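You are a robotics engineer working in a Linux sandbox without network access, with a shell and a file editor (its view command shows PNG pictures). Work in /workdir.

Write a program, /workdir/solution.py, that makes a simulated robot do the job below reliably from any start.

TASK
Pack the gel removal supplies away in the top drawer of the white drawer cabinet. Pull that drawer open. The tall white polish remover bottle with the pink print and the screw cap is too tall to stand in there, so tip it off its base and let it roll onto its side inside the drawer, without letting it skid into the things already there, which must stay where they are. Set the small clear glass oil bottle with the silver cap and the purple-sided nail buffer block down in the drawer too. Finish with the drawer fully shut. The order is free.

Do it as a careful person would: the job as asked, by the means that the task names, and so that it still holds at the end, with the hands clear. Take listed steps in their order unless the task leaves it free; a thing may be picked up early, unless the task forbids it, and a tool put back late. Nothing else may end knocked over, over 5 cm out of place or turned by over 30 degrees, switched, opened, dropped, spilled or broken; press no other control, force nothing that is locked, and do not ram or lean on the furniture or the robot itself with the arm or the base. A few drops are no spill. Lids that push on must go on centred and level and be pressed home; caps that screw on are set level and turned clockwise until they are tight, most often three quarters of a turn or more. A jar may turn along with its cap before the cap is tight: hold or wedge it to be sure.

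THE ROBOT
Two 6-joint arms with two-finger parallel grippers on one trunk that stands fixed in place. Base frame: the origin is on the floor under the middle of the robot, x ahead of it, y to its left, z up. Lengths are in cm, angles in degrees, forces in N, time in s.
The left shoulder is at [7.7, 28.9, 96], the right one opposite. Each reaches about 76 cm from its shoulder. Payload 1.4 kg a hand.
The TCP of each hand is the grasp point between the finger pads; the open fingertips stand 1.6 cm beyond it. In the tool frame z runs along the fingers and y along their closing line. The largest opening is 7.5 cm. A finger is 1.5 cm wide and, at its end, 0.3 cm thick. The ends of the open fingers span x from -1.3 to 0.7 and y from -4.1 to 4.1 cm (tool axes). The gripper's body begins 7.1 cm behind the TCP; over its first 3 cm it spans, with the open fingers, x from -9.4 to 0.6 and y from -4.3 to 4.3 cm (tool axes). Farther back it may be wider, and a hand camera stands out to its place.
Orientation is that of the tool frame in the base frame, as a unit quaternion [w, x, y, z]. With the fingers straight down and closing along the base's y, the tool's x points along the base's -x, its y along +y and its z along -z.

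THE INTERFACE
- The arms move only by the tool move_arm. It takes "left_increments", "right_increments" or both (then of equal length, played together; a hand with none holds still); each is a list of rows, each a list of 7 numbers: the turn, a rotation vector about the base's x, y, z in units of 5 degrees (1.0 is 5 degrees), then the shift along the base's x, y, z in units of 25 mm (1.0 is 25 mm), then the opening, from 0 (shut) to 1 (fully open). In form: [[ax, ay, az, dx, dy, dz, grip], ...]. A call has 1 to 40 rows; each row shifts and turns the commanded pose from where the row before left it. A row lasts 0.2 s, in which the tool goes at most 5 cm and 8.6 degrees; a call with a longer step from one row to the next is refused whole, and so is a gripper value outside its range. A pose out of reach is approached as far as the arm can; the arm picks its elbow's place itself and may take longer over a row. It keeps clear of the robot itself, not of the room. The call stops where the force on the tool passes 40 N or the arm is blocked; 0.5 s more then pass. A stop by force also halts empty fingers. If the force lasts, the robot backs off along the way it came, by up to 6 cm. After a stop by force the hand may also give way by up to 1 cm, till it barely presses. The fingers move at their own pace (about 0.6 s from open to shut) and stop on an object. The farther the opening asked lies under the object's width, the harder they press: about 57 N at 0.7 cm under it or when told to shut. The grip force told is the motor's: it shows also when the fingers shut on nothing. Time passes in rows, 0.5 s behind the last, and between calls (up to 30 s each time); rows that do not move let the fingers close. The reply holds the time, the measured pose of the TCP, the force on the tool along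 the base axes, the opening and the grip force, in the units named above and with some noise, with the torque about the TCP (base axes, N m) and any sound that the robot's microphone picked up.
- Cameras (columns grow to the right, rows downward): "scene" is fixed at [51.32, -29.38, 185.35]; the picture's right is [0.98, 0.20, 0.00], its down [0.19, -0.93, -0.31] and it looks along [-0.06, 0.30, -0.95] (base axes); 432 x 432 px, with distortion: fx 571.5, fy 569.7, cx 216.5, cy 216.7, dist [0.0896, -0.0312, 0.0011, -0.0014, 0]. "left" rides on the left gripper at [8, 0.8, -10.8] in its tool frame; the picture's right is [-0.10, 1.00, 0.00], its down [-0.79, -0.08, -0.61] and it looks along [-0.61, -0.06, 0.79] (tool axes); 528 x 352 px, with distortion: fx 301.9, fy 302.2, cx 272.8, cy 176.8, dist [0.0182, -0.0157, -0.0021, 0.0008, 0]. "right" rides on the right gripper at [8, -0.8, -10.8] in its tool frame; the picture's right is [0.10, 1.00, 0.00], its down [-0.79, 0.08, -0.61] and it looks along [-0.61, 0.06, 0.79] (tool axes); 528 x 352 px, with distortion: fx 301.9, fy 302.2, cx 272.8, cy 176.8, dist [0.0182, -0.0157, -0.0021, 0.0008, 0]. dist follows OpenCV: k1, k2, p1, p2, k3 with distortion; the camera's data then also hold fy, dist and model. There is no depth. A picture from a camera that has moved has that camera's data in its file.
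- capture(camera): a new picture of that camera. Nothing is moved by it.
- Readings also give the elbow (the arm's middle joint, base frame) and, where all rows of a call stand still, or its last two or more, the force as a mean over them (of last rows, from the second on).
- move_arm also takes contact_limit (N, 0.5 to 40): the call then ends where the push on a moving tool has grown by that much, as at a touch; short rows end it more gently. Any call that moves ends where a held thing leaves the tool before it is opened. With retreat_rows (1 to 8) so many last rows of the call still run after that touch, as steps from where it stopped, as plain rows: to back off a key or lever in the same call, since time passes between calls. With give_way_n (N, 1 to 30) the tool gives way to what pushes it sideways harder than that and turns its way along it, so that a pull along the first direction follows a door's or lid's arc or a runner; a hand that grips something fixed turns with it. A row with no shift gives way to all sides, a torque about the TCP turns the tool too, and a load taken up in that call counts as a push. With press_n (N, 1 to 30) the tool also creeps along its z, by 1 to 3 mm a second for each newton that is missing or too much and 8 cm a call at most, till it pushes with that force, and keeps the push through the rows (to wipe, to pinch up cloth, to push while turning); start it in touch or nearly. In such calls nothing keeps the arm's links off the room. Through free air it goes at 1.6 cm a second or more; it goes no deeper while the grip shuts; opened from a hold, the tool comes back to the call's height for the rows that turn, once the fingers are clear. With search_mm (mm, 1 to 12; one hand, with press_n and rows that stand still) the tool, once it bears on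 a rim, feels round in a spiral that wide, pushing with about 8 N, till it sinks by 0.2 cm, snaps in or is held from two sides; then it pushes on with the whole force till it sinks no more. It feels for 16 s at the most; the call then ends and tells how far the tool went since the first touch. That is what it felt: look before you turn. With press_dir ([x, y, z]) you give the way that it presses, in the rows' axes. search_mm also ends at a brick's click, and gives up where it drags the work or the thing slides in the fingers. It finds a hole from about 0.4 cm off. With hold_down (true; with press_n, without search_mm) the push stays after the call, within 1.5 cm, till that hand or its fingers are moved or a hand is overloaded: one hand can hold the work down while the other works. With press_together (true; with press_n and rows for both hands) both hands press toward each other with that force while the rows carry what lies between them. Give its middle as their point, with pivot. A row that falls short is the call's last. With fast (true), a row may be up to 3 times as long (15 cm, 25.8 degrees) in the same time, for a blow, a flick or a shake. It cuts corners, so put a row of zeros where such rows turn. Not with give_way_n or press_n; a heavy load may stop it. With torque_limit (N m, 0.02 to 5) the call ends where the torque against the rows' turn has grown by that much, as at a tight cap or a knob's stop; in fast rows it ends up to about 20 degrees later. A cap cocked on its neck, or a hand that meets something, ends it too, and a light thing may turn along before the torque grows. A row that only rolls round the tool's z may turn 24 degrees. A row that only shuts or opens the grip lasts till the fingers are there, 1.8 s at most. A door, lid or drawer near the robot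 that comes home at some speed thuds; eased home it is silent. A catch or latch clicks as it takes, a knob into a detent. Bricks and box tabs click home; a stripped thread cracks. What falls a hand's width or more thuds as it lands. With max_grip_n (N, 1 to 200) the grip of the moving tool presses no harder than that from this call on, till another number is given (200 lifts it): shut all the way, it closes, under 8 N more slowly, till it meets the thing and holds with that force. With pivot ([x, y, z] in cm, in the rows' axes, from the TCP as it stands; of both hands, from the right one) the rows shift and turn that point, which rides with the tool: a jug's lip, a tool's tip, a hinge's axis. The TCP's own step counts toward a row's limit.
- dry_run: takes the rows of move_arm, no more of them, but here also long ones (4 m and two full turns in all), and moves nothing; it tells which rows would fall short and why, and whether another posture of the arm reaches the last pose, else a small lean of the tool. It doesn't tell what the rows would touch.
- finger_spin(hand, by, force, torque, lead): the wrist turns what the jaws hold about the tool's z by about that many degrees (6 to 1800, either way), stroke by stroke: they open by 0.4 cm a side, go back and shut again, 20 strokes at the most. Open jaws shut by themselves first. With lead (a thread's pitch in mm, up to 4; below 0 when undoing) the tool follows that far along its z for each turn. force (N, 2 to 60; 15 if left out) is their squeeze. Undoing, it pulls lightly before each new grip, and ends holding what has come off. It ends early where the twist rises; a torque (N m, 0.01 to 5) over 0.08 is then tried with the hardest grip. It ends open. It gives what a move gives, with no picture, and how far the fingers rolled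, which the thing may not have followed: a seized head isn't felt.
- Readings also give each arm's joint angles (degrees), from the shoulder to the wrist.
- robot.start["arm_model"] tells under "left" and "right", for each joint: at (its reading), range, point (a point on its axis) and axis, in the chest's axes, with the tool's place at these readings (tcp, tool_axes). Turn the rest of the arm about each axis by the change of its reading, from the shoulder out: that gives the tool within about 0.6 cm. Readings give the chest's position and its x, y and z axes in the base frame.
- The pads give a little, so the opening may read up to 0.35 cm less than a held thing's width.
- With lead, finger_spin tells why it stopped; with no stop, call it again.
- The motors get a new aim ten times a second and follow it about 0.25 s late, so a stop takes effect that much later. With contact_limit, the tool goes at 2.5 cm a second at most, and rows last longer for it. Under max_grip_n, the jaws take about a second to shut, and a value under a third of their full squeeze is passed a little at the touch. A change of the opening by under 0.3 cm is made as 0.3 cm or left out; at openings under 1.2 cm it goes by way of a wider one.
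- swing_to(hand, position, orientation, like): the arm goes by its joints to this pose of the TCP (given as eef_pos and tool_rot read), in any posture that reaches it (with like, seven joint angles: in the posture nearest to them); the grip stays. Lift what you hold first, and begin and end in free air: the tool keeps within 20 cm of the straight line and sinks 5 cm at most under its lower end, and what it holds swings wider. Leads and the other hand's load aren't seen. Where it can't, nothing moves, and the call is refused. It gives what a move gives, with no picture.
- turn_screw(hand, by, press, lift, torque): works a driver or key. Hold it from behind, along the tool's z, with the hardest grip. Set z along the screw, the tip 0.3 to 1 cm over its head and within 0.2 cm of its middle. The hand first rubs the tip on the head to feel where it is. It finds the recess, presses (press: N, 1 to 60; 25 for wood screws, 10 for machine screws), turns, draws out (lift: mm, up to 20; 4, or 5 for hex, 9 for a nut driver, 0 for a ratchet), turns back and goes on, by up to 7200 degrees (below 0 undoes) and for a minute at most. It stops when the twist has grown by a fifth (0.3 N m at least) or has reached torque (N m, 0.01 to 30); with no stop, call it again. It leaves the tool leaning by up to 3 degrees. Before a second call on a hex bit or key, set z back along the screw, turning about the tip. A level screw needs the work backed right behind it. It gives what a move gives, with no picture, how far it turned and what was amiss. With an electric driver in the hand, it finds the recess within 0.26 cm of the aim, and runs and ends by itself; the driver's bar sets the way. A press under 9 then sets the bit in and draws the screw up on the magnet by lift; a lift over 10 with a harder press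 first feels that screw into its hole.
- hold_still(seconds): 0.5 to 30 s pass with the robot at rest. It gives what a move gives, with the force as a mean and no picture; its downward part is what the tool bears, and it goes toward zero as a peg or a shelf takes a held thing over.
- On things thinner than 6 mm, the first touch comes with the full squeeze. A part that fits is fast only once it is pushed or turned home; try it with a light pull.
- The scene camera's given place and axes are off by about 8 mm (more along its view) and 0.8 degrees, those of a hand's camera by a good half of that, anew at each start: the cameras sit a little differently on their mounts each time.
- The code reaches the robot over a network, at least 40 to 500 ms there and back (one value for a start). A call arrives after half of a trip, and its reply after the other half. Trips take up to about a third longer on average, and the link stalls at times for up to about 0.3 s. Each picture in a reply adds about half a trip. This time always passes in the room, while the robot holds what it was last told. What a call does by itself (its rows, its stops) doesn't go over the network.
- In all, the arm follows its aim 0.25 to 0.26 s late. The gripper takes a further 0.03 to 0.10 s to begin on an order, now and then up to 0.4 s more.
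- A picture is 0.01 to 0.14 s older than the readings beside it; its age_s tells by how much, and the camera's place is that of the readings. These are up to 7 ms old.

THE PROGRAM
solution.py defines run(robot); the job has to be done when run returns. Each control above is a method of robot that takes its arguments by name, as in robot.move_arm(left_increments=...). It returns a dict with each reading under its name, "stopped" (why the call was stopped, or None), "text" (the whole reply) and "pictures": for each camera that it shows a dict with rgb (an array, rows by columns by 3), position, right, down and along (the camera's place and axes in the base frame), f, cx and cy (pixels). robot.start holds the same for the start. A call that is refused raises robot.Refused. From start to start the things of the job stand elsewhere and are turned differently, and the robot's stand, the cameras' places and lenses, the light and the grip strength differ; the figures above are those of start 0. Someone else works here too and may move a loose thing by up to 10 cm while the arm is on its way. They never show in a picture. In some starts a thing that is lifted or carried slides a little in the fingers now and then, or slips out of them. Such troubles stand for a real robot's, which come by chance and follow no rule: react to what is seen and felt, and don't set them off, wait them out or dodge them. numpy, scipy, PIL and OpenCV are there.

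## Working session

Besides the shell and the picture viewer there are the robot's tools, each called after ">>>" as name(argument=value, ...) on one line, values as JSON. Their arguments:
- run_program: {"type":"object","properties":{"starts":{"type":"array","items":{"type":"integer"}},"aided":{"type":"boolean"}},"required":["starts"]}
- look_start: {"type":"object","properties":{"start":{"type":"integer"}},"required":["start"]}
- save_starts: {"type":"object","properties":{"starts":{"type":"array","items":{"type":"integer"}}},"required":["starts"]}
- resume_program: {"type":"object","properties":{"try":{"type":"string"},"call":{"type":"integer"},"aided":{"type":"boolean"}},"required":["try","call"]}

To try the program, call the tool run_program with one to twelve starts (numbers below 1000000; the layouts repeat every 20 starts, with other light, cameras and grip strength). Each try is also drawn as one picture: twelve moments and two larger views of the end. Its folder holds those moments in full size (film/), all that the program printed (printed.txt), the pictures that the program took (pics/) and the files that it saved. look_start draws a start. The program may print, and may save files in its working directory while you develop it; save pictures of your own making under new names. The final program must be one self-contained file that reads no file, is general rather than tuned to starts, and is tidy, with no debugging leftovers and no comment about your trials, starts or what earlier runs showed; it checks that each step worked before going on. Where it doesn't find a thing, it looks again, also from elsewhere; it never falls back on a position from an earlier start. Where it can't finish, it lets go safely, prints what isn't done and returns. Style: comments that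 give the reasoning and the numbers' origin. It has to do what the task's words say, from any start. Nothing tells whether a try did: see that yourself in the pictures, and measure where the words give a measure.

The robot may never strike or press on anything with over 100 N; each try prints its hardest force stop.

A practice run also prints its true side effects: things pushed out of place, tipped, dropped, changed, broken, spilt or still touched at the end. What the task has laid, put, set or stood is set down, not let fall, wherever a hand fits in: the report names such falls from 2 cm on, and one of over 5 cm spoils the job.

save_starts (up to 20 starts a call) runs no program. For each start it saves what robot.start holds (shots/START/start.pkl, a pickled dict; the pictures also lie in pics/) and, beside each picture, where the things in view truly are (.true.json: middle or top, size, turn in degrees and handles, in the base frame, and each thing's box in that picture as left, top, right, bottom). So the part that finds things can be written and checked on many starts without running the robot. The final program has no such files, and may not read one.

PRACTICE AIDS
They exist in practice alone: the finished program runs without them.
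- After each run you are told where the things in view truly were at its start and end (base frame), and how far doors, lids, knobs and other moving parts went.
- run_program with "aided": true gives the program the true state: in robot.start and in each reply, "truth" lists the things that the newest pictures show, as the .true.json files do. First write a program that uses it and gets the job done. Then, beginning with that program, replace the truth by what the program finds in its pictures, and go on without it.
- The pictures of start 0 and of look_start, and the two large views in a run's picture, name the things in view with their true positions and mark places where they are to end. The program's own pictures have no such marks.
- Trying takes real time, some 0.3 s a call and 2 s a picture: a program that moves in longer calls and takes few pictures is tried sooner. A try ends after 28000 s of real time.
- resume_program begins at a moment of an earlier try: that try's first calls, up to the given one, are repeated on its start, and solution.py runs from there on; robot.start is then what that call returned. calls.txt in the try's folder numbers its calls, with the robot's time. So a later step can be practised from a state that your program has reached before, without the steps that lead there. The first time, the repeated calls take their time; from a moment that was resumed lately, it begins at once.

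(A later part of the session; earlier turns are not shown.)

>>> run_program(starts=[21,35,37,38,39,31], aided=true)

```text
start 21: the program ran to its end; ended at 397 s after 134 calls; force stops 0; side effects: none; picture: runs/021_start21/film.png
truly, at the start (base frame, cm): top drawer middle [83.5, -18.0, 58.9], slid to 0.0 (shut 0.0, open 41.5); polish remover bottle middle [61.9, 33.4, 82.6], turned -100.0 degrees; cuticle oil bottle middle [48.0, 36.8, 78.6], turned -90.0 degrees; nail buffer middle [42.3, 31.9, 76.6], turned 78.0 degrees; oil brush cap middle [48.0, 36.8, 80.2], turned -90.0 degrees; lid middle [61.9, 33.4, 88.7], turned -100.0 degrees
truly, at the end (base frame, cm): top drawer middle [83.5, -18.0, 58.9], slid to 0.0 (shut 0.0, open 41.5); cuticle oil bottle middle [93.8, -23.8, 59.1], turned -179.0 degrees; lint-free wipe middle [68.5, 34.8, 76.1], its own corners [[64.7, 37.4, 76.1], [66.2, 31.5, 76.1], [72.2, 32.1, 76.1], [70.8, 38.0, 76.1]], 100% lying open; lint-free wipe middle [66.9, 26.1, 76.1], its own corners [[64.2, 29.9, 76.1], [63.6, 23.9, 76.2], [69.5, 22.4, 76.1], [70.1, 28.4, 76.2]], 100% lying open; swatch stick middle [70.5, 50.3, 76.5], turned 86.0 degrees
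truly, parts that move: top drawer slides from 0 (shut) to 415 (open) mm: 0 at the start, 0 to 361.4 on the way, 0 at the end; second drawer slides from 0 (shut) to 415 (open) mm: 0 at the start, 0 to 0 on the way, 0 at the end; third drawer slides from 0 (shut) to 415 (open) mm: 0 at the start, 0 to 0 on the way, 0 at the end; fourth drawer slides from 0 (shut) to 415 (open) mm: 0 at the start, 0 to 0 on the way, 0 at the end; sanding bit turns from 0 (shut) to 360 (open) degrees: 0 at the start, 0 to 0 on the way, 0 at the end
oil bottle: it has been moved
All three things are in the drawer, and it is shut.

start 35: the program ran to its end; ended at 309 s after 108 calls; force stops 0; side effects: none; picture: runs/021_start35/film.png
truly, at the start (base frame, cm): top drawer middle [68.2, 42.8, 58.9], slid to 0.0 (shut 0.0, open 41.5); polish remover bottle middle [37.5, 64.0, 78.4], turned -92.0 degrees; cuticle oil bottle middle [4.1, 56.7, 78.6], turned -45.0 degrees; nail buffer middle [11.7, 53.1, 76.6], turned 94.0 degrees; desk towel middle [36.3, 55.5, 76.3], its own corners [[28.6, 56.3, 76.1], [28.8, 55.7, 76.3], [29.0, 55.9, 76.5], [29.0, 56.6, 76.6]], 27% lying open; oil brush cap middle [4.1, 56.7, 80.2], turned -45.0 degrees; lint-free wipe middle [25.3, 62.2, 76.1], its own corners [[20.8, 63.0, 76.1], [24.5, 58.3, 76.2], [29.7, 61.4, 76.1], [26.0, 66.1, 76.2]], 100% lying open; lid middle [43.6, 63.8, 78.4], turned -92.0 degrees; sanding bit middle [33.9, 67.2, 77.6], turned to -23.6 degrees (shut 0.0, open 360.0)
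truly, at the end (base frame, cm): top drawer middle [43.3, 17.9, 58.9], slid to 35.18 (shut 0.0, open 41.5); polish remover bottle middle [46.6, 30.3, 58.9], turned 124.0 degrees; top drawer inside top [49.4, 24.0, 56.6], turned -45.0 degrees; cuticle oil bottle middle [52.4, 24.4, 59.1], turned -147.0 degrees; nail buffer middle [52.1, 17.2, 57.2], turned 168.0 degrees; desk towel middle [36.2, 55.5, 76.3], its own corners [[28.6, 56.2, 76.1], [28.8, 55.7, 76.3], [29.0, 55.9, 76.5], [29.0, 56.6, 76.6]], 27% lying open; lint-free wipe middle [25.3, 62.2, 76.1], its own corners [[20.8, 63.0, 76.1], [24.5, 58.3, 76.2], [29.7, 61.4, 76.1], [26.0, 66.1, 76.2]], 100% lying open; sanding bit middle [33.9, 67.2, 77.6], turned to -23.9 degrees (shut 0.0, open 360.0); handpiece rest middle [39.9, 71.9, 76.9], turned -49.0 degrees; nail drill handpiece middle [39.8, 71.9, 77.6], turned -51.0 degrees; lint-free wipe middle [20.3, 69.5, 76.1], its own corners [[15.8, 68.7, 76.1], [20.9, 65.5, 76.1], [24.8, 70.2, 76.1], [19.6, 73.4, 76.1]], 100% lying open; lid middle [51.6, 33.7, 58.9], turned 124.0 degrees; oil brush cap middle [52.4, 24.4, 60.8], turned -147.0 degrees
truly, parts that move: top drawer slides from 0 (shut) to 415 (open) mm: 0 at the start, 0 to 351.8 on the way, 351.8 at the end; sanding bit turns from 0 (shut) to 360 (open) degrees: -23.6 at the start, -23.9 to -23.6 on the way, -23.9 at the end; second drawer slides from 0 (shut) to 415 (open) mm: 0 at the start, 0 to 0 on the way, 0 at the end; third drawer slides from 0 (shut) to 415 (open) mm: 0 at the start, 0 to 0 on the way, 0 at the end; fourth drawer slides from 0 (shut) to 415 (open) mm: 0 at the start, 0 to 0 on the way, 0 at the end; nail drill switch slides from 0 (shut) to 12 (open) mm: 0 at the start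, 0 to 0 on the way, 0 at the end
shutting: the left arm was stopped: out of reach
shutting: the left arm was stopped: out of reach
shutting: the left arm was stopped: out of reach
Not done: the drawer isn't shut.

start 37: the program ran to its end; ended at 379 s after 126 calls; force stops 0; side effects: none; picture: runs/021_start37/film.png
truly, at the start (base frame, cm): top drawer middle [83.5, -18.0, 58.9], slid to 0.0 (shut 0.0, open 41.5); polish remover bottle middle [46.6, 27.9, 82.6], turned -12.0 degrees; cuticle oil bottle middle [48.0, 33.9, 78.6], turned -90.0 degrees; nail buffer middle [54.3, 20.5, 76.6], turned -165.0 degrees; lid middle [46.6, 27.9, 88.7], turned -12.0 degrees; oil brush cap middle [48.0, 33.9, 80.2], turned -90.0 degrees
truly, at the end (base frame, cm): top drawer middle [83.5, -18.0, 58.9], slid to 0.0 (shut 0.0, open 41.5); cuticle oil bottle middle [95.4, -24.7, 59.1], turned -90.0 degrees; lint-free wipe middle [68.5, 34.8, 76.1], its own corners [[64.7, 37.4, 76.1], [66.2, 31.5, 76.1], [72.2, 32.1, 76.1], [70.8, 38.0, 76.1]], 100% lying open; swatch stick middle [70.5, 50.3, 76.5], turned 86.0 degrees; lint-free wipe middle [66.9, 26.1, 76.1], its own corners [[64.2, 29.9, 76.1], [63.6, 23.9, 76.2], [69.5, 22.4, 76.1], [70.1, 28.4, 76.2]], 100% lying open
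truly, parts that move: top drawer slides from 0 (shut) to 415 (open) mm: 0 at the start, 0 to 345.9 on the way, 0 at the end; second drawer slides from 0 (shut) to 415 (open) mm: 0 at the start, 0 to 0 on the way, 0 at the end; third drawer slides from 0 (shut) to 415 (open) mm: 0 at the start, 0 to 0 on the way, 0 at the end; fourth drawer slides from 0 (shut) to 415 (open) mm: 0 at the start, 0 to 0 on the way, 0 at the end; sanding bit turns from 0 (shut) to 360 (open) degrees: 0 at the start, 0 to 0 on the way, 0 at the end
All three things are in the drawer, and it is shut.

start 38: the program ran to its end; ended at 367 s after 133 calls; force stops 0; side effects: none; picture: runs/021_start38/film.png
truly, at the start (base frame, cm): top drawer middle [83.5, -18.0, 58.9], slid to 0.0 (shut 0.0, open 41.5); polish remover bottle middle [59.5, 38.7, 82.6], turned 180.0 degrees; cuticle oil bottle middle [48.0, 41.3, 78.6], turned -90.0 degrees; nail buffer middle [50.7, 29.2, 76.6], turned 106.0 degrees; oil brush cap middle [48.0, 41.3, 80.2], turned -90.0 degrees; lid middle [59.5, 38.7, 88.7], turned 180.0 degrees
truly, at the end (base frame, cm): top drawer middle [83.5, -18.0, 58.9], slid to 0.0 (shut 0.0, open 41.5); cuticle oil bottle middle [97.4, -19.5, 59.1], turned -180.0 degrees; lint-free wipe middle [68.5, 34.8, 76.1], its own corners [[64.7, 37.4, 76.1], [66.2, 31.5, 76.1], [72.2, 32.1, 76.1], [70.8, 38.0, 76.1]], 100% lying open; lint-free wipe middle [66.9, 26.1, 76.1], its own corners [[64.2, 29.9, 76.1], [63.6, 23.9, 76.2], [69.5, 22.4, 76.1], [70.1, 28.4, 76.2]], 100% lying open; swatch stick middle [70.5, 50.3, 76.5], turned 86.0 degrees
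truly, parts that move: top drawer slides from 0 (shut) to 415 (open) mm: 0 at the start, 0 to 355.6 on the way, 0 at the end; second drawer slides from 0 (shut) to 415 (open) mm: 0 at the start, 0 to 0 on the way, 0 at the end; third drawer slides from 0 (shut) to 415 (open) mm: 0 at the start, 0 to 0 on the way, 0 at the end; fourth drawer slides from 0 (shut) to 415 (open) mm: 0 at the start, 0 to 0 on the way, 0 at the end; sanding bit turns from 0 (shut) to 360 (open) degrees: 0 at the start, 0 to 0 on the way, 0 at the end
All three things are in the drawer, and it is shut.

start 39: the program ran to its end; ended at 315 s after 109 calls; force stops 0; side effects: none; picture: runs/021_start39/film.png
truly, at the start (base frame, cm): top drawer middle [83.5, -18.0, 58.9], slid to 0.0 (shut 0.0, open 41.5); polish remover bottle middle [54.5, 21.0, 82.6], turned -110.0 degrees; cuticle oil bottle middle [44.0, 23.0, 78.6], turned -90.0 degrees; nail buffer middle [42.2, 14.7, 76.6], turned 74.0 degrees; oil brush cap middle [44.0, 23.0, 80.2], turned -90.0 degrees; lid middle [54.5, 21.0, 88.7], turned -110.0 degrees; lint-free wipe middle [66.9, 26.1, 76.1], its own corners [[64.2, 29.9, 76.1], [63.6, 23.9, 76.2], [69.5, 22.4, 76.1], [70.1, 28.4, 76.2]], 100% lying open; desk towel middle [69.9, 14.1, 76.3], its own corners [[64.6, 19.6, 76.1], [64.4, 19.1, 76.3], [64.6, 19.0, 76.5], [65.0, 19.4, 76.6]], 28% lying open
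truly, at the end (base frame, cm): top drawer middle [83.5, -18.0, 58.9], slid to 0.01 (shut 0.0, open 41.5); cuticle oil bottle middle [87.7, -15.2, 59.1], turned -135.0 degrees; lint-free wipe middle [68.5, 34.8, 76.1], its own corners [[64.7, 37.4, 76.1], [66.2, 31.5, 76.1], [72.2, 32.1, 76.1], [70.8, 38.0, 76.1]], 100% lying open; lint-free wipe middle [66.9, 26.1, 76.1], its own corners [[64.2, 29.9, 76.1], [63.6, 23.9, 76.2], [69.5, 22.4, 76.1], [70.1, 28.4, 76.2]], 100% lying open; swatch stick middle [70.5, 50.3, 76.5], turned 86.0 degrees
truly, parts that move: top drawer slides from 0 (shut) to 415 (open) mm: 0 at the start, 0 to 361.2 on the way, 0.1 at the end; second drawer slides from 0 (shut) to 415 (open) mm: 0 at the start, 0 to 0 on the way, 0 at the end; third drawer slides from 0 (shut) to 415 (open) mm: 0 at the start, 0 to 0 on the way, 0 at the end; fourth drawer slides from 0 (shut) to 415 (open) mm: 0 at the start, 0 to 0 on the way, 0 at the end; sanding bit turns from 0 (shut) to 360 (open) degrees: 0 at the start, 0 to 0 on the way, 0 at the end
nail buffer: it has been moved
All three things are in the drawer, and it is shut.

start 31: the program ran to its end; ended at 464 s after 145 calls; force stops 0; side effects: none; picture: runs/021_start31/film.png
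truly, at the start (base frame, cm): top drawer middle [88.5, -28.0, 58.9], slid to 0.0 (shut 0.0, open 41.5); polish remover bottle middle [56.7, 19.3, 82.6], turned -99.0 degrees; cuticle oil bottle middle [53.0, 31.3, 78.6], turned -90.0 degrees; nail buffer middle [45.0, 17.7, 76.6], turned 174.0 degrees; lid middle [56.7, 19.3, 88.7], turned -99.0 degrees; oil brush cap middle [53.0, 31.3, 80.2], turned -90.0 degrees
truly, at the end (base frame, cm): top drawer middle [88.5, -28.0, 58.9], slid to 0.0 (shut 0.0, open 41.5); cuticle oil bottle middle [103.6, -34.3, 59.1], turned -15.0 degrees
truly, parts that move: top drawer slides from 0 (shut) to 415 (open) mm: 0 at the start, 0 to 363.3 on the way, 0 at the end; second drawer slides from 0 (shut) to 415 (open) mm: 0 at the start, 0 to 0 on the way, 0 at the end; third drawer slides from 0 (shut) to 415 (open) mm: 0 at the start, 0 to 0 on the way, 0 at the end; fourth drawer slides from 0 (shut) to 415 (open) mm: 0 at the start, 0 to 0 on the way, 0 at the end; sanding bit turns from 0 (shut) to 360 (open) degrees: 0 at the start, 0 to 0 on the way, 0 at the end
All three things are in the drawer, and it is shut.
```

```bash
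cd /workdir && cut -c1-260 runs/021_start35/log.txt | grep -v "^[0-9]* planned\|contents" | sed 's/{.*//'; for s in 21 39; do grep -B7 "PRINT.*moved" runs/021_start$s/log.txt | cut -c1-200| sed 's/{.*//'; done
```

```text
0 mounts [array([ 0.05, -0.05, -0.19]), array([ 0.65,  0.28, -0.09])]
0 == finding the cabinet
0   room 0.38 (array([56.33, 29.49,  0.  ]), 45.00645193400278)
9 look 0 left at [-14.79   1.73  72.17] z [ 0.25  0.24 -0.94]
9   seen 0.49 [-0.54 -2.89  0.59] [ 0.02 -1.26 -4.57] pull -0.0 true handle [-1.71  1.02 60.7 ] 0.0
22 look 1 right at [-25.45   3.77  74.08] z [ 0.35  0.35 -0.87]
22   seen 0.43 [1.08 0.35 0.75] [ 1.56  0.62 -3.32] pull -0.0 true handle [ 0.82  1.05 60.7 ] 0.0
22 == done finding the cabinet cpu 7 pull 0.0 
22 == looking
28 look 2 right at [-35.04  12.85 106.33] z [-0.    0.5  -0.87]
28    pol 0.38 no [14.09 36.71 78.77] h 4.8 yaw -2 sight 0.72 err [1.27 0.77 0.37] tilt 90
41 look 3 left at [-22.29  59.43 102.06] z [-0.15  0.09 -0.99]
41    oil 0.54 ok [-15.85  58.41  81.  ] h 7.2 yaw 44 sight 1.00 err [-1.84  2.24  1.4 ] tilt 0
41    nai 0.70 ok [-12.93  50.19  76.73] h 1.3 yaw 92 sight 1.00 err [-1.56  2.1   0.13] tilt 0
47 look 4 left at [-14.4   38.2  104.48] z [ 0.24  0.24 -0.94]
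47    pol 0.64 ok [15.3  37.75 79.09] h 4.8 yaw -8 sight 1.00 err [1.4  2.37 0.69] tilt 90
47 == done looking cpu 9 pull 0.0 
47 == opening
56 look 5 left at [-4.33  0.03 67.32] z [ 0.4   0.4  -0.82]
56   seen 0.42 [-0.27 -0.94  0.58] [-0.4  -0.87 -0.58] pull -0.0 true handle [-0.16  0.37 60.7 ] 0.0
63 fingers left (0, 30.0) -> 1.24 at [ 0.41 -0.14 61.46] slack [ 0.01  0.06 -0.06]
76 fingers left (3.6,) -> 3.58 at [-36.54  -0.38  61.19] slack [ 0.01  0.06 -0.06]
85 look 6 left at [-23.67  -0.09  91.97] z [-0.05 -0.16 -0.99]
85   seen 0.54 [ 0.6  -0.69  0.11] [-1.26 -0.62 -2.66] pull 35.5 true handle [-34.45   0.77  60.7 ] 35.18
85 == done opening cpu 5 pull 35.5 
85 plan polish remover bottle cost 5.7 ('left', array([ 0.17, -0.02, -0.98]), np.float64(4.8), 'lean', 90, 'z', 78)
85 == polish remover bottle
93 look 7 left at [15.95 38.51 87.86] z [ 0.17 -0.03 -0.98]
93    pol 0.57 ok [15.19 38.44 78.1 ] h 4.8 yaw -4 sight 0.72 err [ 0.55  1.84 -0.3 ] tilt 90
96 look 8 left at [15.62 38.17 82.56] z [ 0.18 -0.01 -0.98]
96    pol 0.55 ok [15.12 38.05 78.24] h 4.8 yaw -5 sight 0.80 err [ 0.78  1.52 -0.16] tilt 90
104 fingers left (0, 20.0) -> 4.37 at [15.91 36.92 78.56] slack [ 0.1  -0.03  0.08]
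115 touched [ 0.1   0.03 -0.33] F [-1.8, -1.4, 6.0]
118 fingers left (6.77,) -> 6.75 at [-5.32 35.31 78.42] slack [ 0.1  -0.03  0.08]
120 == done polish remover bottle cpu 1 pull 35.5 
120 plan polish remover bottle cost 1.5 ('left', array([-0.25,  0.43, -0.87]), np.float64(4.8), 'lean', 0.0, 'z', 63)
120 == polish remover bottle
125 look 9 left at [-6.47 31.13 86.64] z [-0.25  0.42 -0.87]
125    nai 0.30 no [-24.28  41.53  76.97] h 1.3 yaw 0 sight 0.85 err [ -3.74 -12.99   0.37] tilt 0
125    pol 0.59 ok [-5.55 36.6  77.04] h 4.8 yaw -59 sight 0.82 err [-0.11 -0.42 -1.26] tilt 90
128 look 10 left at [-6.25 33.47 80.87] z [-0.26  0.42 -0.87]
128    nai 0.29 no [-3.85 39.87 76.5 ] h 1.3 yaw 115 sight 0.88 err [11.88  0.29 -0.1 ] tilt 0
128    pol 0.57 ok [-5.5  36.79 77.26] h 4.8 yaw -60 sight 0.79 err [-0.21 -0.26 -1.04] tilt 90
135 fingers left (0, 20.0) -> 4.35 at [-5.81 35.62 77.85] slack [0.09 0.06 0.17]
150 touched [ 0.98 -0.49  1.2 ] F [-3.7, 0.6, 7.8]
153 fingers left (6.75,) -> 6.73 at [-12.39   5.54  65.81] slack [0.09 0.06 0.17]
156 == done polish remover bottle cpu 3 pull 35.5 
156 == polish remover bottle
162 look 11 left at [-19.97   5.25  73.17] z [ 0.45  0.46 -0.77]
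162    pol 0.57 ok [-13.47   5.83  63.76] h 13.6 yaw 1 sight 0.84 err [-0.84 -1.08  0.41] tilt 0
168 fingers left (1.7,) -> 1.8 at [-19.87   5.07  73.12] slack [ 0.2  -0.18  0.12]
180 look 12 left at [-26.73   1.89  91.49] z [-0.08 -0.15 -0.99]
180   seen 0.60 [ 0.35 -0.6  -0.28] [-0.16 -0.84 -2.57] pull 35.5 true handle [-34.45   0.77  60.7 ] 35.18
180    pol 0.64 ok [-4.47  6.25 59.33] h 4.8 yaw 34 sight 1.00 err [ 0.32 -1.12  0.43] tilt 90
180 == done polish remover bottle cpu 2 pull 35.5 
180 plan oil bottle cost 0.0 ('left', array([-0.,  0., -1.]), np.float64(3.5), 'lean', 0.0, 'z', 60)
180 plan nail buffer cost 0.3 ('left', array([ 0.,  0., -1.]), np.float64(3.6), 'lean', 0.0, 'z', 57)
180 == nail buffer
190 look 13 left at [-13.83  50.66  86.7 ] z [ 0.01  0.01 -1.  ]
190    oil 0.34 no [-13.5   58.34  78.59] h 7.2 yaw 38 sight 0.46 err [-0.41  2.92 -1.01] tilt 0
190    nai 0.80 ok [-11.79  50.43  77.36] h 1.3 yaw 91 sight 1.00 err [-1.2   2.14  0.76] tilt 0
194 look 14 left at [-12.14  50.54  82.12] z [ 0. -0. -1.]
194    oil 0.25 no [-11.53  57.87  79.13] h 7.2 yaw 37 sight 0.83 err [ 1.32  3.98 -0.47] tilt 0
194    nai 0.82 ok [-11.88  50.27  77.2 ] h 1.3 yaw 91 sight 1.00 err [-1.15  1.96  0.6 ] tilt 0
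199 touched [-0.09  0.01  0.15] F [-0.1, -1.1, 7.2]
204 fingers left (0, 8.0) -> 2.91 at [-11.67  50.99  78.28] slack [ 0.01 -0.    0.24]
224 touched [0.07 0.09 0.08] F [-6.3, 1.4, 7.0]
227 fingers left (5.3100000000000005,) -> 5.31 at [-10.11  -6.17  58.61] slack [ 0.01 -0.    0.24]
232 look 15 left at [-18.51  -3.94  90.71] z [-0.01 -0.17 -0.99]
232   seen 0.51 [ 0.46 -0.52 -0.02] [-0.27 -1.29 -2.83] pull 35.5 true handle [-34.45   0.77  60.7 ] 35.18
232    pol 0.63 ok [-4.29  6.68 59.11] h 4.8 yaw 34 sight 1.00 err [ 0.14 -0.69  0.21] tilt 90
232    nai 0.57 ok [-9.92 -6.46 57.12] h 1.3 yaw 167 sight 1.00 err [-0.04 -0.86 -0.08] tilt 0
232 == done nail buffer cpu 6 pull 35.5 
232 plan oil bottle cost 0.1 ('left', array([ 0.06,  0.06, -1.  ]), np.float64(3.5), 'lean', 0.0, 'z', 60)
232 == oil bottle
243 look 16 left at [-15.56  58.33  87.87] z [ 0.07  0.06 -1.  ]
243    oil 0.54 ok [-15.44  59.2   80.73] h 7.2 yaw 42 sight 1.00 err [-2.38  2.16  1.13] tilt 0
245 look 17 left at [-15.92  59.19  84.11] z [ 0.07  0.06 -1.  ]
245    oil 0.61 ok [-15.65  59.16  80.73] h 7.2 yaw 42 sight 1.00 err [-2.5   1.98  1.13] tilt 0
253 fingers left (0, 15.0) -> 3.52 at [-15.77  59.17  80.01] slack [-0.01  0.02  0.22]
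269 touched [0.11 0.04 0.33] F [-5.9, 1.1, 4.6]
272 fingers left (5.92,) -> 5.91 at [-3.8  -1.42 59.82] slack [-0.01  0.02  0.22]
280 look 18 left at [-16.03  -0.83  91.98] z [-0.06 -0.17 -0.98]
280   seen 0.37 [ 0.49 -0.02 -0.25] [ 0.17 -1.46 -2.44] pull 35.5 true handle [-34.45   0.77  60.7 ] 35.18
280    pol 0.65 ok [-4.37  6.69 59.15] h 4.8 yaw 34 sight 1.00 err [ 0.08 -0.74  0.25] tilt 90
280    nai 0.60 ok [-10.04  -6.47  57.29] h 1.3 yaw 167 sight 1.00 err [-0.12 -0.95  0.09] tilt 0
280    oil 0.52 ok [-4.89 -1.74 61.08] h 7.2 yaw 31 sight 1.00 err [-0.13 -1.17  0.98] tilt 0
280 == done oil bottle cpu 5 pull 35.5 
280 == shutting
288 fingers left (0, 10.0) -> 0.06 at [-16.06  -0.81  92.17] slack [0.1  0.01 0.24]
293   SEND left out of reach ["left hand out of reach, approached as far as the arm can: row 17 (row 17: the arm would meet the robot's body; short by 0.5 cm and 3.0 degrees)"] at [-32.96   4.61  73.  ]
293 PRINT shutting: the left arm was stopped: out of reach
295 == FAILED shutting cpu 0 pull 35.5 
295 == shutting
296 fingers left (0, 10.0) -> 0.06 at [-32.79   5.08  78.81] slack [0.1  0.01 0.24]
298   SEND left out of reach ["left hand out of reach, approached as far as the arm can: row 4 (row 4: the arm would meet the robot's body; short by 1.5 cm and 2.0 degrees)"] at [-33.41   5.69  75.49]
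298 PRINT shutting: the left arm was stopped: out of reach
300 == FAILED shutting cpu 0 pull 35.5 
300 == shutting
301 fingers left (0, 10.0) -> 0.06 at [-33.15   6.04  81.48] slack [0.1  0.01 0.24]
303   SEND left out of reach ["left hand out of reach, approached as far as the arm can: row 5 (row 5: the arm would meet the robot's body; short by 1.5 cm and 1.0 degrees)"] at [-33.7    6.32  75.83]
303 PRINT shutting: the left arm was stopped: out of reach
305 == FAILED shutting cpu 0 pull 35.5 
305 == parking
309 == done parking cpu 0 pull 35.5 
309 == parking
309 == done parking cpu 0 pull 35.5 
309 PRINT Not done: the drawer isn't shut.
262 == done nail buffer cpu 6 pull 36.6 
262 plan oil bottle cost 2.5 ('left', array([ 0., -0., -1.]), np.float64(3.5), 'lean', 0, 'z', 80)
262 planned in 3.0
262 == oil bottle
273 look 15 left at [-14.53  57.8   88.06] z [-0. -0. -1.]
273    oil 0.58 ok [-15.24  54.57  79.86] h 7.2 yaw -1 sight 1.00 err [-0.26  0.15  0.26] tilt 0
276   SEND left out of reach ['left hand out of reach, approached as far as the arm can: row 5 (row 5: joint 4 at its end (1 is at the shoulder); short by 1.3 cm and 0.0 degrees)'] at [-14.44  57.87  
276 PRINT oil bottle: it has been moved
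141 plan oil bottle cost 2.2 ('right', array([-0.02,  0.77, -0.64]), np.float64(3.5), 'lean', 0.0, 'z', 60)
141 plan nail buffer cost 0.7 ('right', array([ 0.13,  0.4 , -0.91]), np.float64(2.7), 'lean', 0.0, 'z', 57)
141 planned in 1.2
141 == nail buffer
150 look 9 right at [-23.78  26.56  86.05] z [ 0.13  0.4  -0.91]
150    oil 0.35 no [-19.8   43.52  79.52] h 7.2 yaw 1 sight 1.00 err [ 0.39  4.32 -0.08] tilt 0
150    nai 0.57 ok [-22.08  33.31  77.01] h 1.3 yaw 75 sight 1.00 err [-0.14  2.42  0.41] tilt 0
154 PRINT nail buffer: it has been moved
```

```bash
cd /workdir && grep " oil \|look\|== [a-z]* [a-z]*$" runs/021_start21/log.txt | cut -c1-150 | sed 's/{.*//' | head -40; echo; sed -n '1,14p' runs/021_start39/log.txt | cut -c1-150 | sed 's/{.*//'; grep -A22 "141 == nail" runs/021_start39/log.txt | cut -c1-170; grep -l dry_run dev/*.py
```

```text
9 look 0 left at [-23.63  -1.8   75.28] z [ 0.3  -0.18 -0.94]
23 look 1 right at [-19.84  -1.35  79.69] z [ 0.29  0.17 -0.94]
23 == looking
32 look 2 left at [-34.48  38.76 104.47] z [ 0.33 -0.09 -0.94]
32    oil 0.47 ok [-15.25  56.12  79.46] h 7.2 yaw -2 sight 1.00 err [-0.22  1.09 -0.14] tilt 0
38 look 3 left at [-34.33  56.51 104.08] z [ 0.32 -0.09 -0.94]
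38    oil 0.51 ok [-16.09  55.68  79.65] h 7.2 yaw -0 sight 1.00 err [-1.06  0.64  0.05] tilt 0
38 == done looking cpu 6 pull 0.0 
49 look 4 right at [-4.53  0.09 67.15] z [ 0.57  0.01 -0.82]
79 look 5 right at [-39.68  -2.17  96.51] z [ 0.17 -0.01 -0.99]
89 look 6 left at [-4.92 55.54 91.51] z [ 0.41 -0.4  -0.82]
92 look 7 left at [-2.7  52.36 86.78] z [ 0.4  -0.41 -0.82]
136 look 8 right at [-19.8    7.18  73.23] z [ 0.64  0.01 -0.77]
154 look 9 right at [-22.38   6.41  93.12] z [-0.    0.17 -0.99]
154 plan oil bottle cost 2.5 ('left', array([ 0.  ,  0.09, -1.  ]), np.float64(3.5), 'lean', 0, 'z', 80)
154 == nail buffer
172 look 10 left at [-20.87  49.39  86.3 ] z [-0. -0. -1.]
172    oil 0.30 no [-14.88  54.37  78.94] h 7.2 yaw 2 sight 0.40 err [ 0.11 -0.04 -0.66] tilt 0
176 look 11 left at [-20.6   50.1   81.27] z [-0.  0. -1.]
176    oil 0.44 ok [-14.99  54.76  79.61] h 7.2 yaw -0 sight 0.71 err [-0.01  0.35  0.01] tilt 0
210 plan oil bottle cost 3.2 ('left', array([ 0.09, -0.  , -1.  ]), np.float64(3.5), 'lean', 0, 'z', 80)
210 == nail buffer
222 look 12 right at [-23.06  25.52  86.27] z [ 0.17  0.3  -0.94]
222    oil 0.41 ok [-14.24  58.04  79.91] h 7.2 yaw -1 sight 1.00 err [0.69 3.64 0.31] tilt 0
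226 look 13 right at [-22.24  28.9   81.74] z [ 0.17  0.29 -0.94]
226    oil 0.30 no [-12.94  57.26  78.37] h 3.5 yaw -20 sight 0.72 err [ 2.    2.88 -1.23] tilt 0
262 look 14 right at [-19.89   2.7   90.86] z [-0.09  0.15 -0.98]
262 plan oil bottle cost 2.5 ('left', array([ 0., -0., -1.]), np.float64(3.5), 'lean', 0, 'z', 80)
262 == oil bottle
273 look 15 left at [-14.53  57.8   88.06] z [-0. -0. -1.]
273    oil 0.58 ok [-15.24  54.57  79.86] h 7.2 yaw -1 sight 1.00 err [-0.26  0.15  0.26] tilt 0
276 PRINT oil bottle: it has been moved
278 == FAILED oil bottle cpu 1 pull 36.6 
278 plan oil bottle cost 2.5 ('left', array([ 0., -0., -1.]), np.float64(3.5), 'lean', 0, 'z', 80)
278 == oil bottle
282 look 16 left at [-15.26  54.67  87.82] z [ 0.01  0.02 -1.  ]
282    oil 0.58 ok [-15.2   54.53  79.85] h 7.2 yaw 2 sight 1.00 err [-0.21  0.12  0.25] tilt 0
287 look 17 left at [-15.31  54.65  83.24] z [-0.    0.01 -1.  ]
287    oil 0.60 ok [-15.15  54.53  79.78] h 7.2 yaw -0 sight 1.00 err [-0.16  0.12  0.18] tilt 0
312 == done oil bottle cpu 2 pull 36.6 

0 mounts [array([ 0.25, -0.31,  0.61]), array([-0.29, -0.09,  0.41])]
0 == finding the cabinet
0   room 0.48 (array([ 64.67, -18.6 ,   0.  ]), -0.30334723822781484)
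9 look 0 left at [-17.34   4.6   70.53] z [ 0.44 -0.25 -0.86]
9   seen 0.47 [-1.07  0.04  0.27] [-1.77  0.73  2.58] pull 0.0 true handle [-0.68  0.6  60.7 ] 0.0
22 look 1 right at [-14.77  -1.86  72.72] z [ 0.35 -0.   -0.94]
22   seen 0.44 [1.45 1.29 1.31] [-1.98 -3.36  1.27] pull 0.0 true handle [ 0.38  0.92 60.7 ] 0.0
22 == done finding the cabinet cpu 8 pull 0.0 
22 planned in 0.0
22 == looking
32 look 2 left at [-35.29  38.22 105.32] z [ 0.34  0.   -0.94]
32    pol 0.60 ok [-9.31 38.24 82.33] h 13.6 yaw -5 sight 1.00 err [ 0.36 -0.09 -0.42] tilt 0
32    oil 0.54 ok [-20.23  40.33  79.7 ] h 7.2 yaw 1 sight 1.00 err [-0.06  0.05  0.1 ] tilt 0
32    nai 0.64 ok [-21.86  32.04  76.18] h 1.3 yaw 73 sight 1.00 err [ 0.07  0.07 -0.42] tilt 0
141 == nail buffer
150 look 9 right at [-23.78  26.56  86.05] z [ 0.13  0.4  -0.91]
150    oil 0.35 no [-19.8   43.52  79.52] h 7.2 yaw 1 sight 1.00 err [ 0.39  4.32 -0.08] tilt 0
150    nai 0.57 ok [-22.08  33.31  77.01] h 1.3 yaw 75 sight 1.00 err [-0.14  2.42  0.41] tilt 0
154 PRINT nail buffer: it has been moved
156 == FAILED nail buffer cpu 2 pull 36.3 {'oil': (array([-20.35,  40.58,  79.6 ]), np.False_), 'nai': (array([-22.08,  33.31,  76.65]), False), 'pol': (array([-5.64, 11.
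156 plan oil bottle cost 3.3 ('left', array([-0.,  0., -1.]), np.float64(3.5), 'lean', 0, 'z', 80)
156 plan nail buffer cost 1.0 ('right', array([ 0.13,  0.48, -0.87]), np.float64(2.7), 'lean', 0.0, 'z', 57)
156 planned in 3.2
156 == nail buffer
161 look 10 right at [-23.55  28.29  85.9 ] z [ 0.13  0.49 -0.86]
161    oil 0.36 ok [-19.78  43.82  79.53] h 7.2 yaw 3 sight 1.00 err [ 0.41  4.62 -0.07] tilt 0
161    nai 0.57 ok [-22.14  33.17  77.23] h 1.3 yaw 75 sight 1.00 err [-0.2   2.28  0.63] tilt 0
165 look 11 right at [-22.84  30.35  81.73] z [ 0.13  0.48 -0.87]
165    oil 0.36 ok [-19.73  44.31  80.24] h 7.2 yaw 5 sight 1.00 err [0.47 5.1  0.64] tilt 0
165    nai 0.58 ok [-22.26  32.86  77.47] h 1.3 yaw 76 sight 1.00 err [-0.32  1.97  0.87] tilt 0
170 touched [ 0.01 -0.19  0.23] F [-5.5, -7.6, 2.5]
175 fingers right (0, 8.0) -> 2.23 at [-22.34  31.92  78.86] slack [-0.02  0.03 -0.15]
192 touched [0.49 0.1  0.08] F [-4.4, -1.1, 6.6]
194 fingers right (4.63,) -> 4.61 at [-9.38 -5.33 58.78] slack [-0.02  0.03 -0.15]
200 look 12 right at [-24.62   0.69  88.97] z [-0.15  0.08 -0.98]
200   seen 0.53 [-0.5  -1.22 -0.43] [-0.27  1.19  1.  ] pull 36.3 true handle [-35.96  -1.88  60.7 ] 36.04
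200    nai 0.55 ok [-8.5  -4.71 56.79] h 1.3 yaw 122 sight 1.00 err [ 0.34  1.62 -0.41] tilt 0
dev/e6.py
```

```bash
cd /workdir && wc -l src/*.py && cat b.sh
```

```text
   72 src/10_geometry.py
   55 src/15_camera.py
  103 src/20_arm.py
  177 src/30_room.py
  275 src/40_body.py
  194 src/50_sight.py
  102 src/52_furniture.py
   98 src/55_find.py
  297 src/60_plans.py
  447 src/70_job.py
 1820 total
cd /workdir; cat src/[1-7]*.py "$@" > solution.py; python -m pyflakes solution.py 2>/dev/null; python -c "import solution"
```

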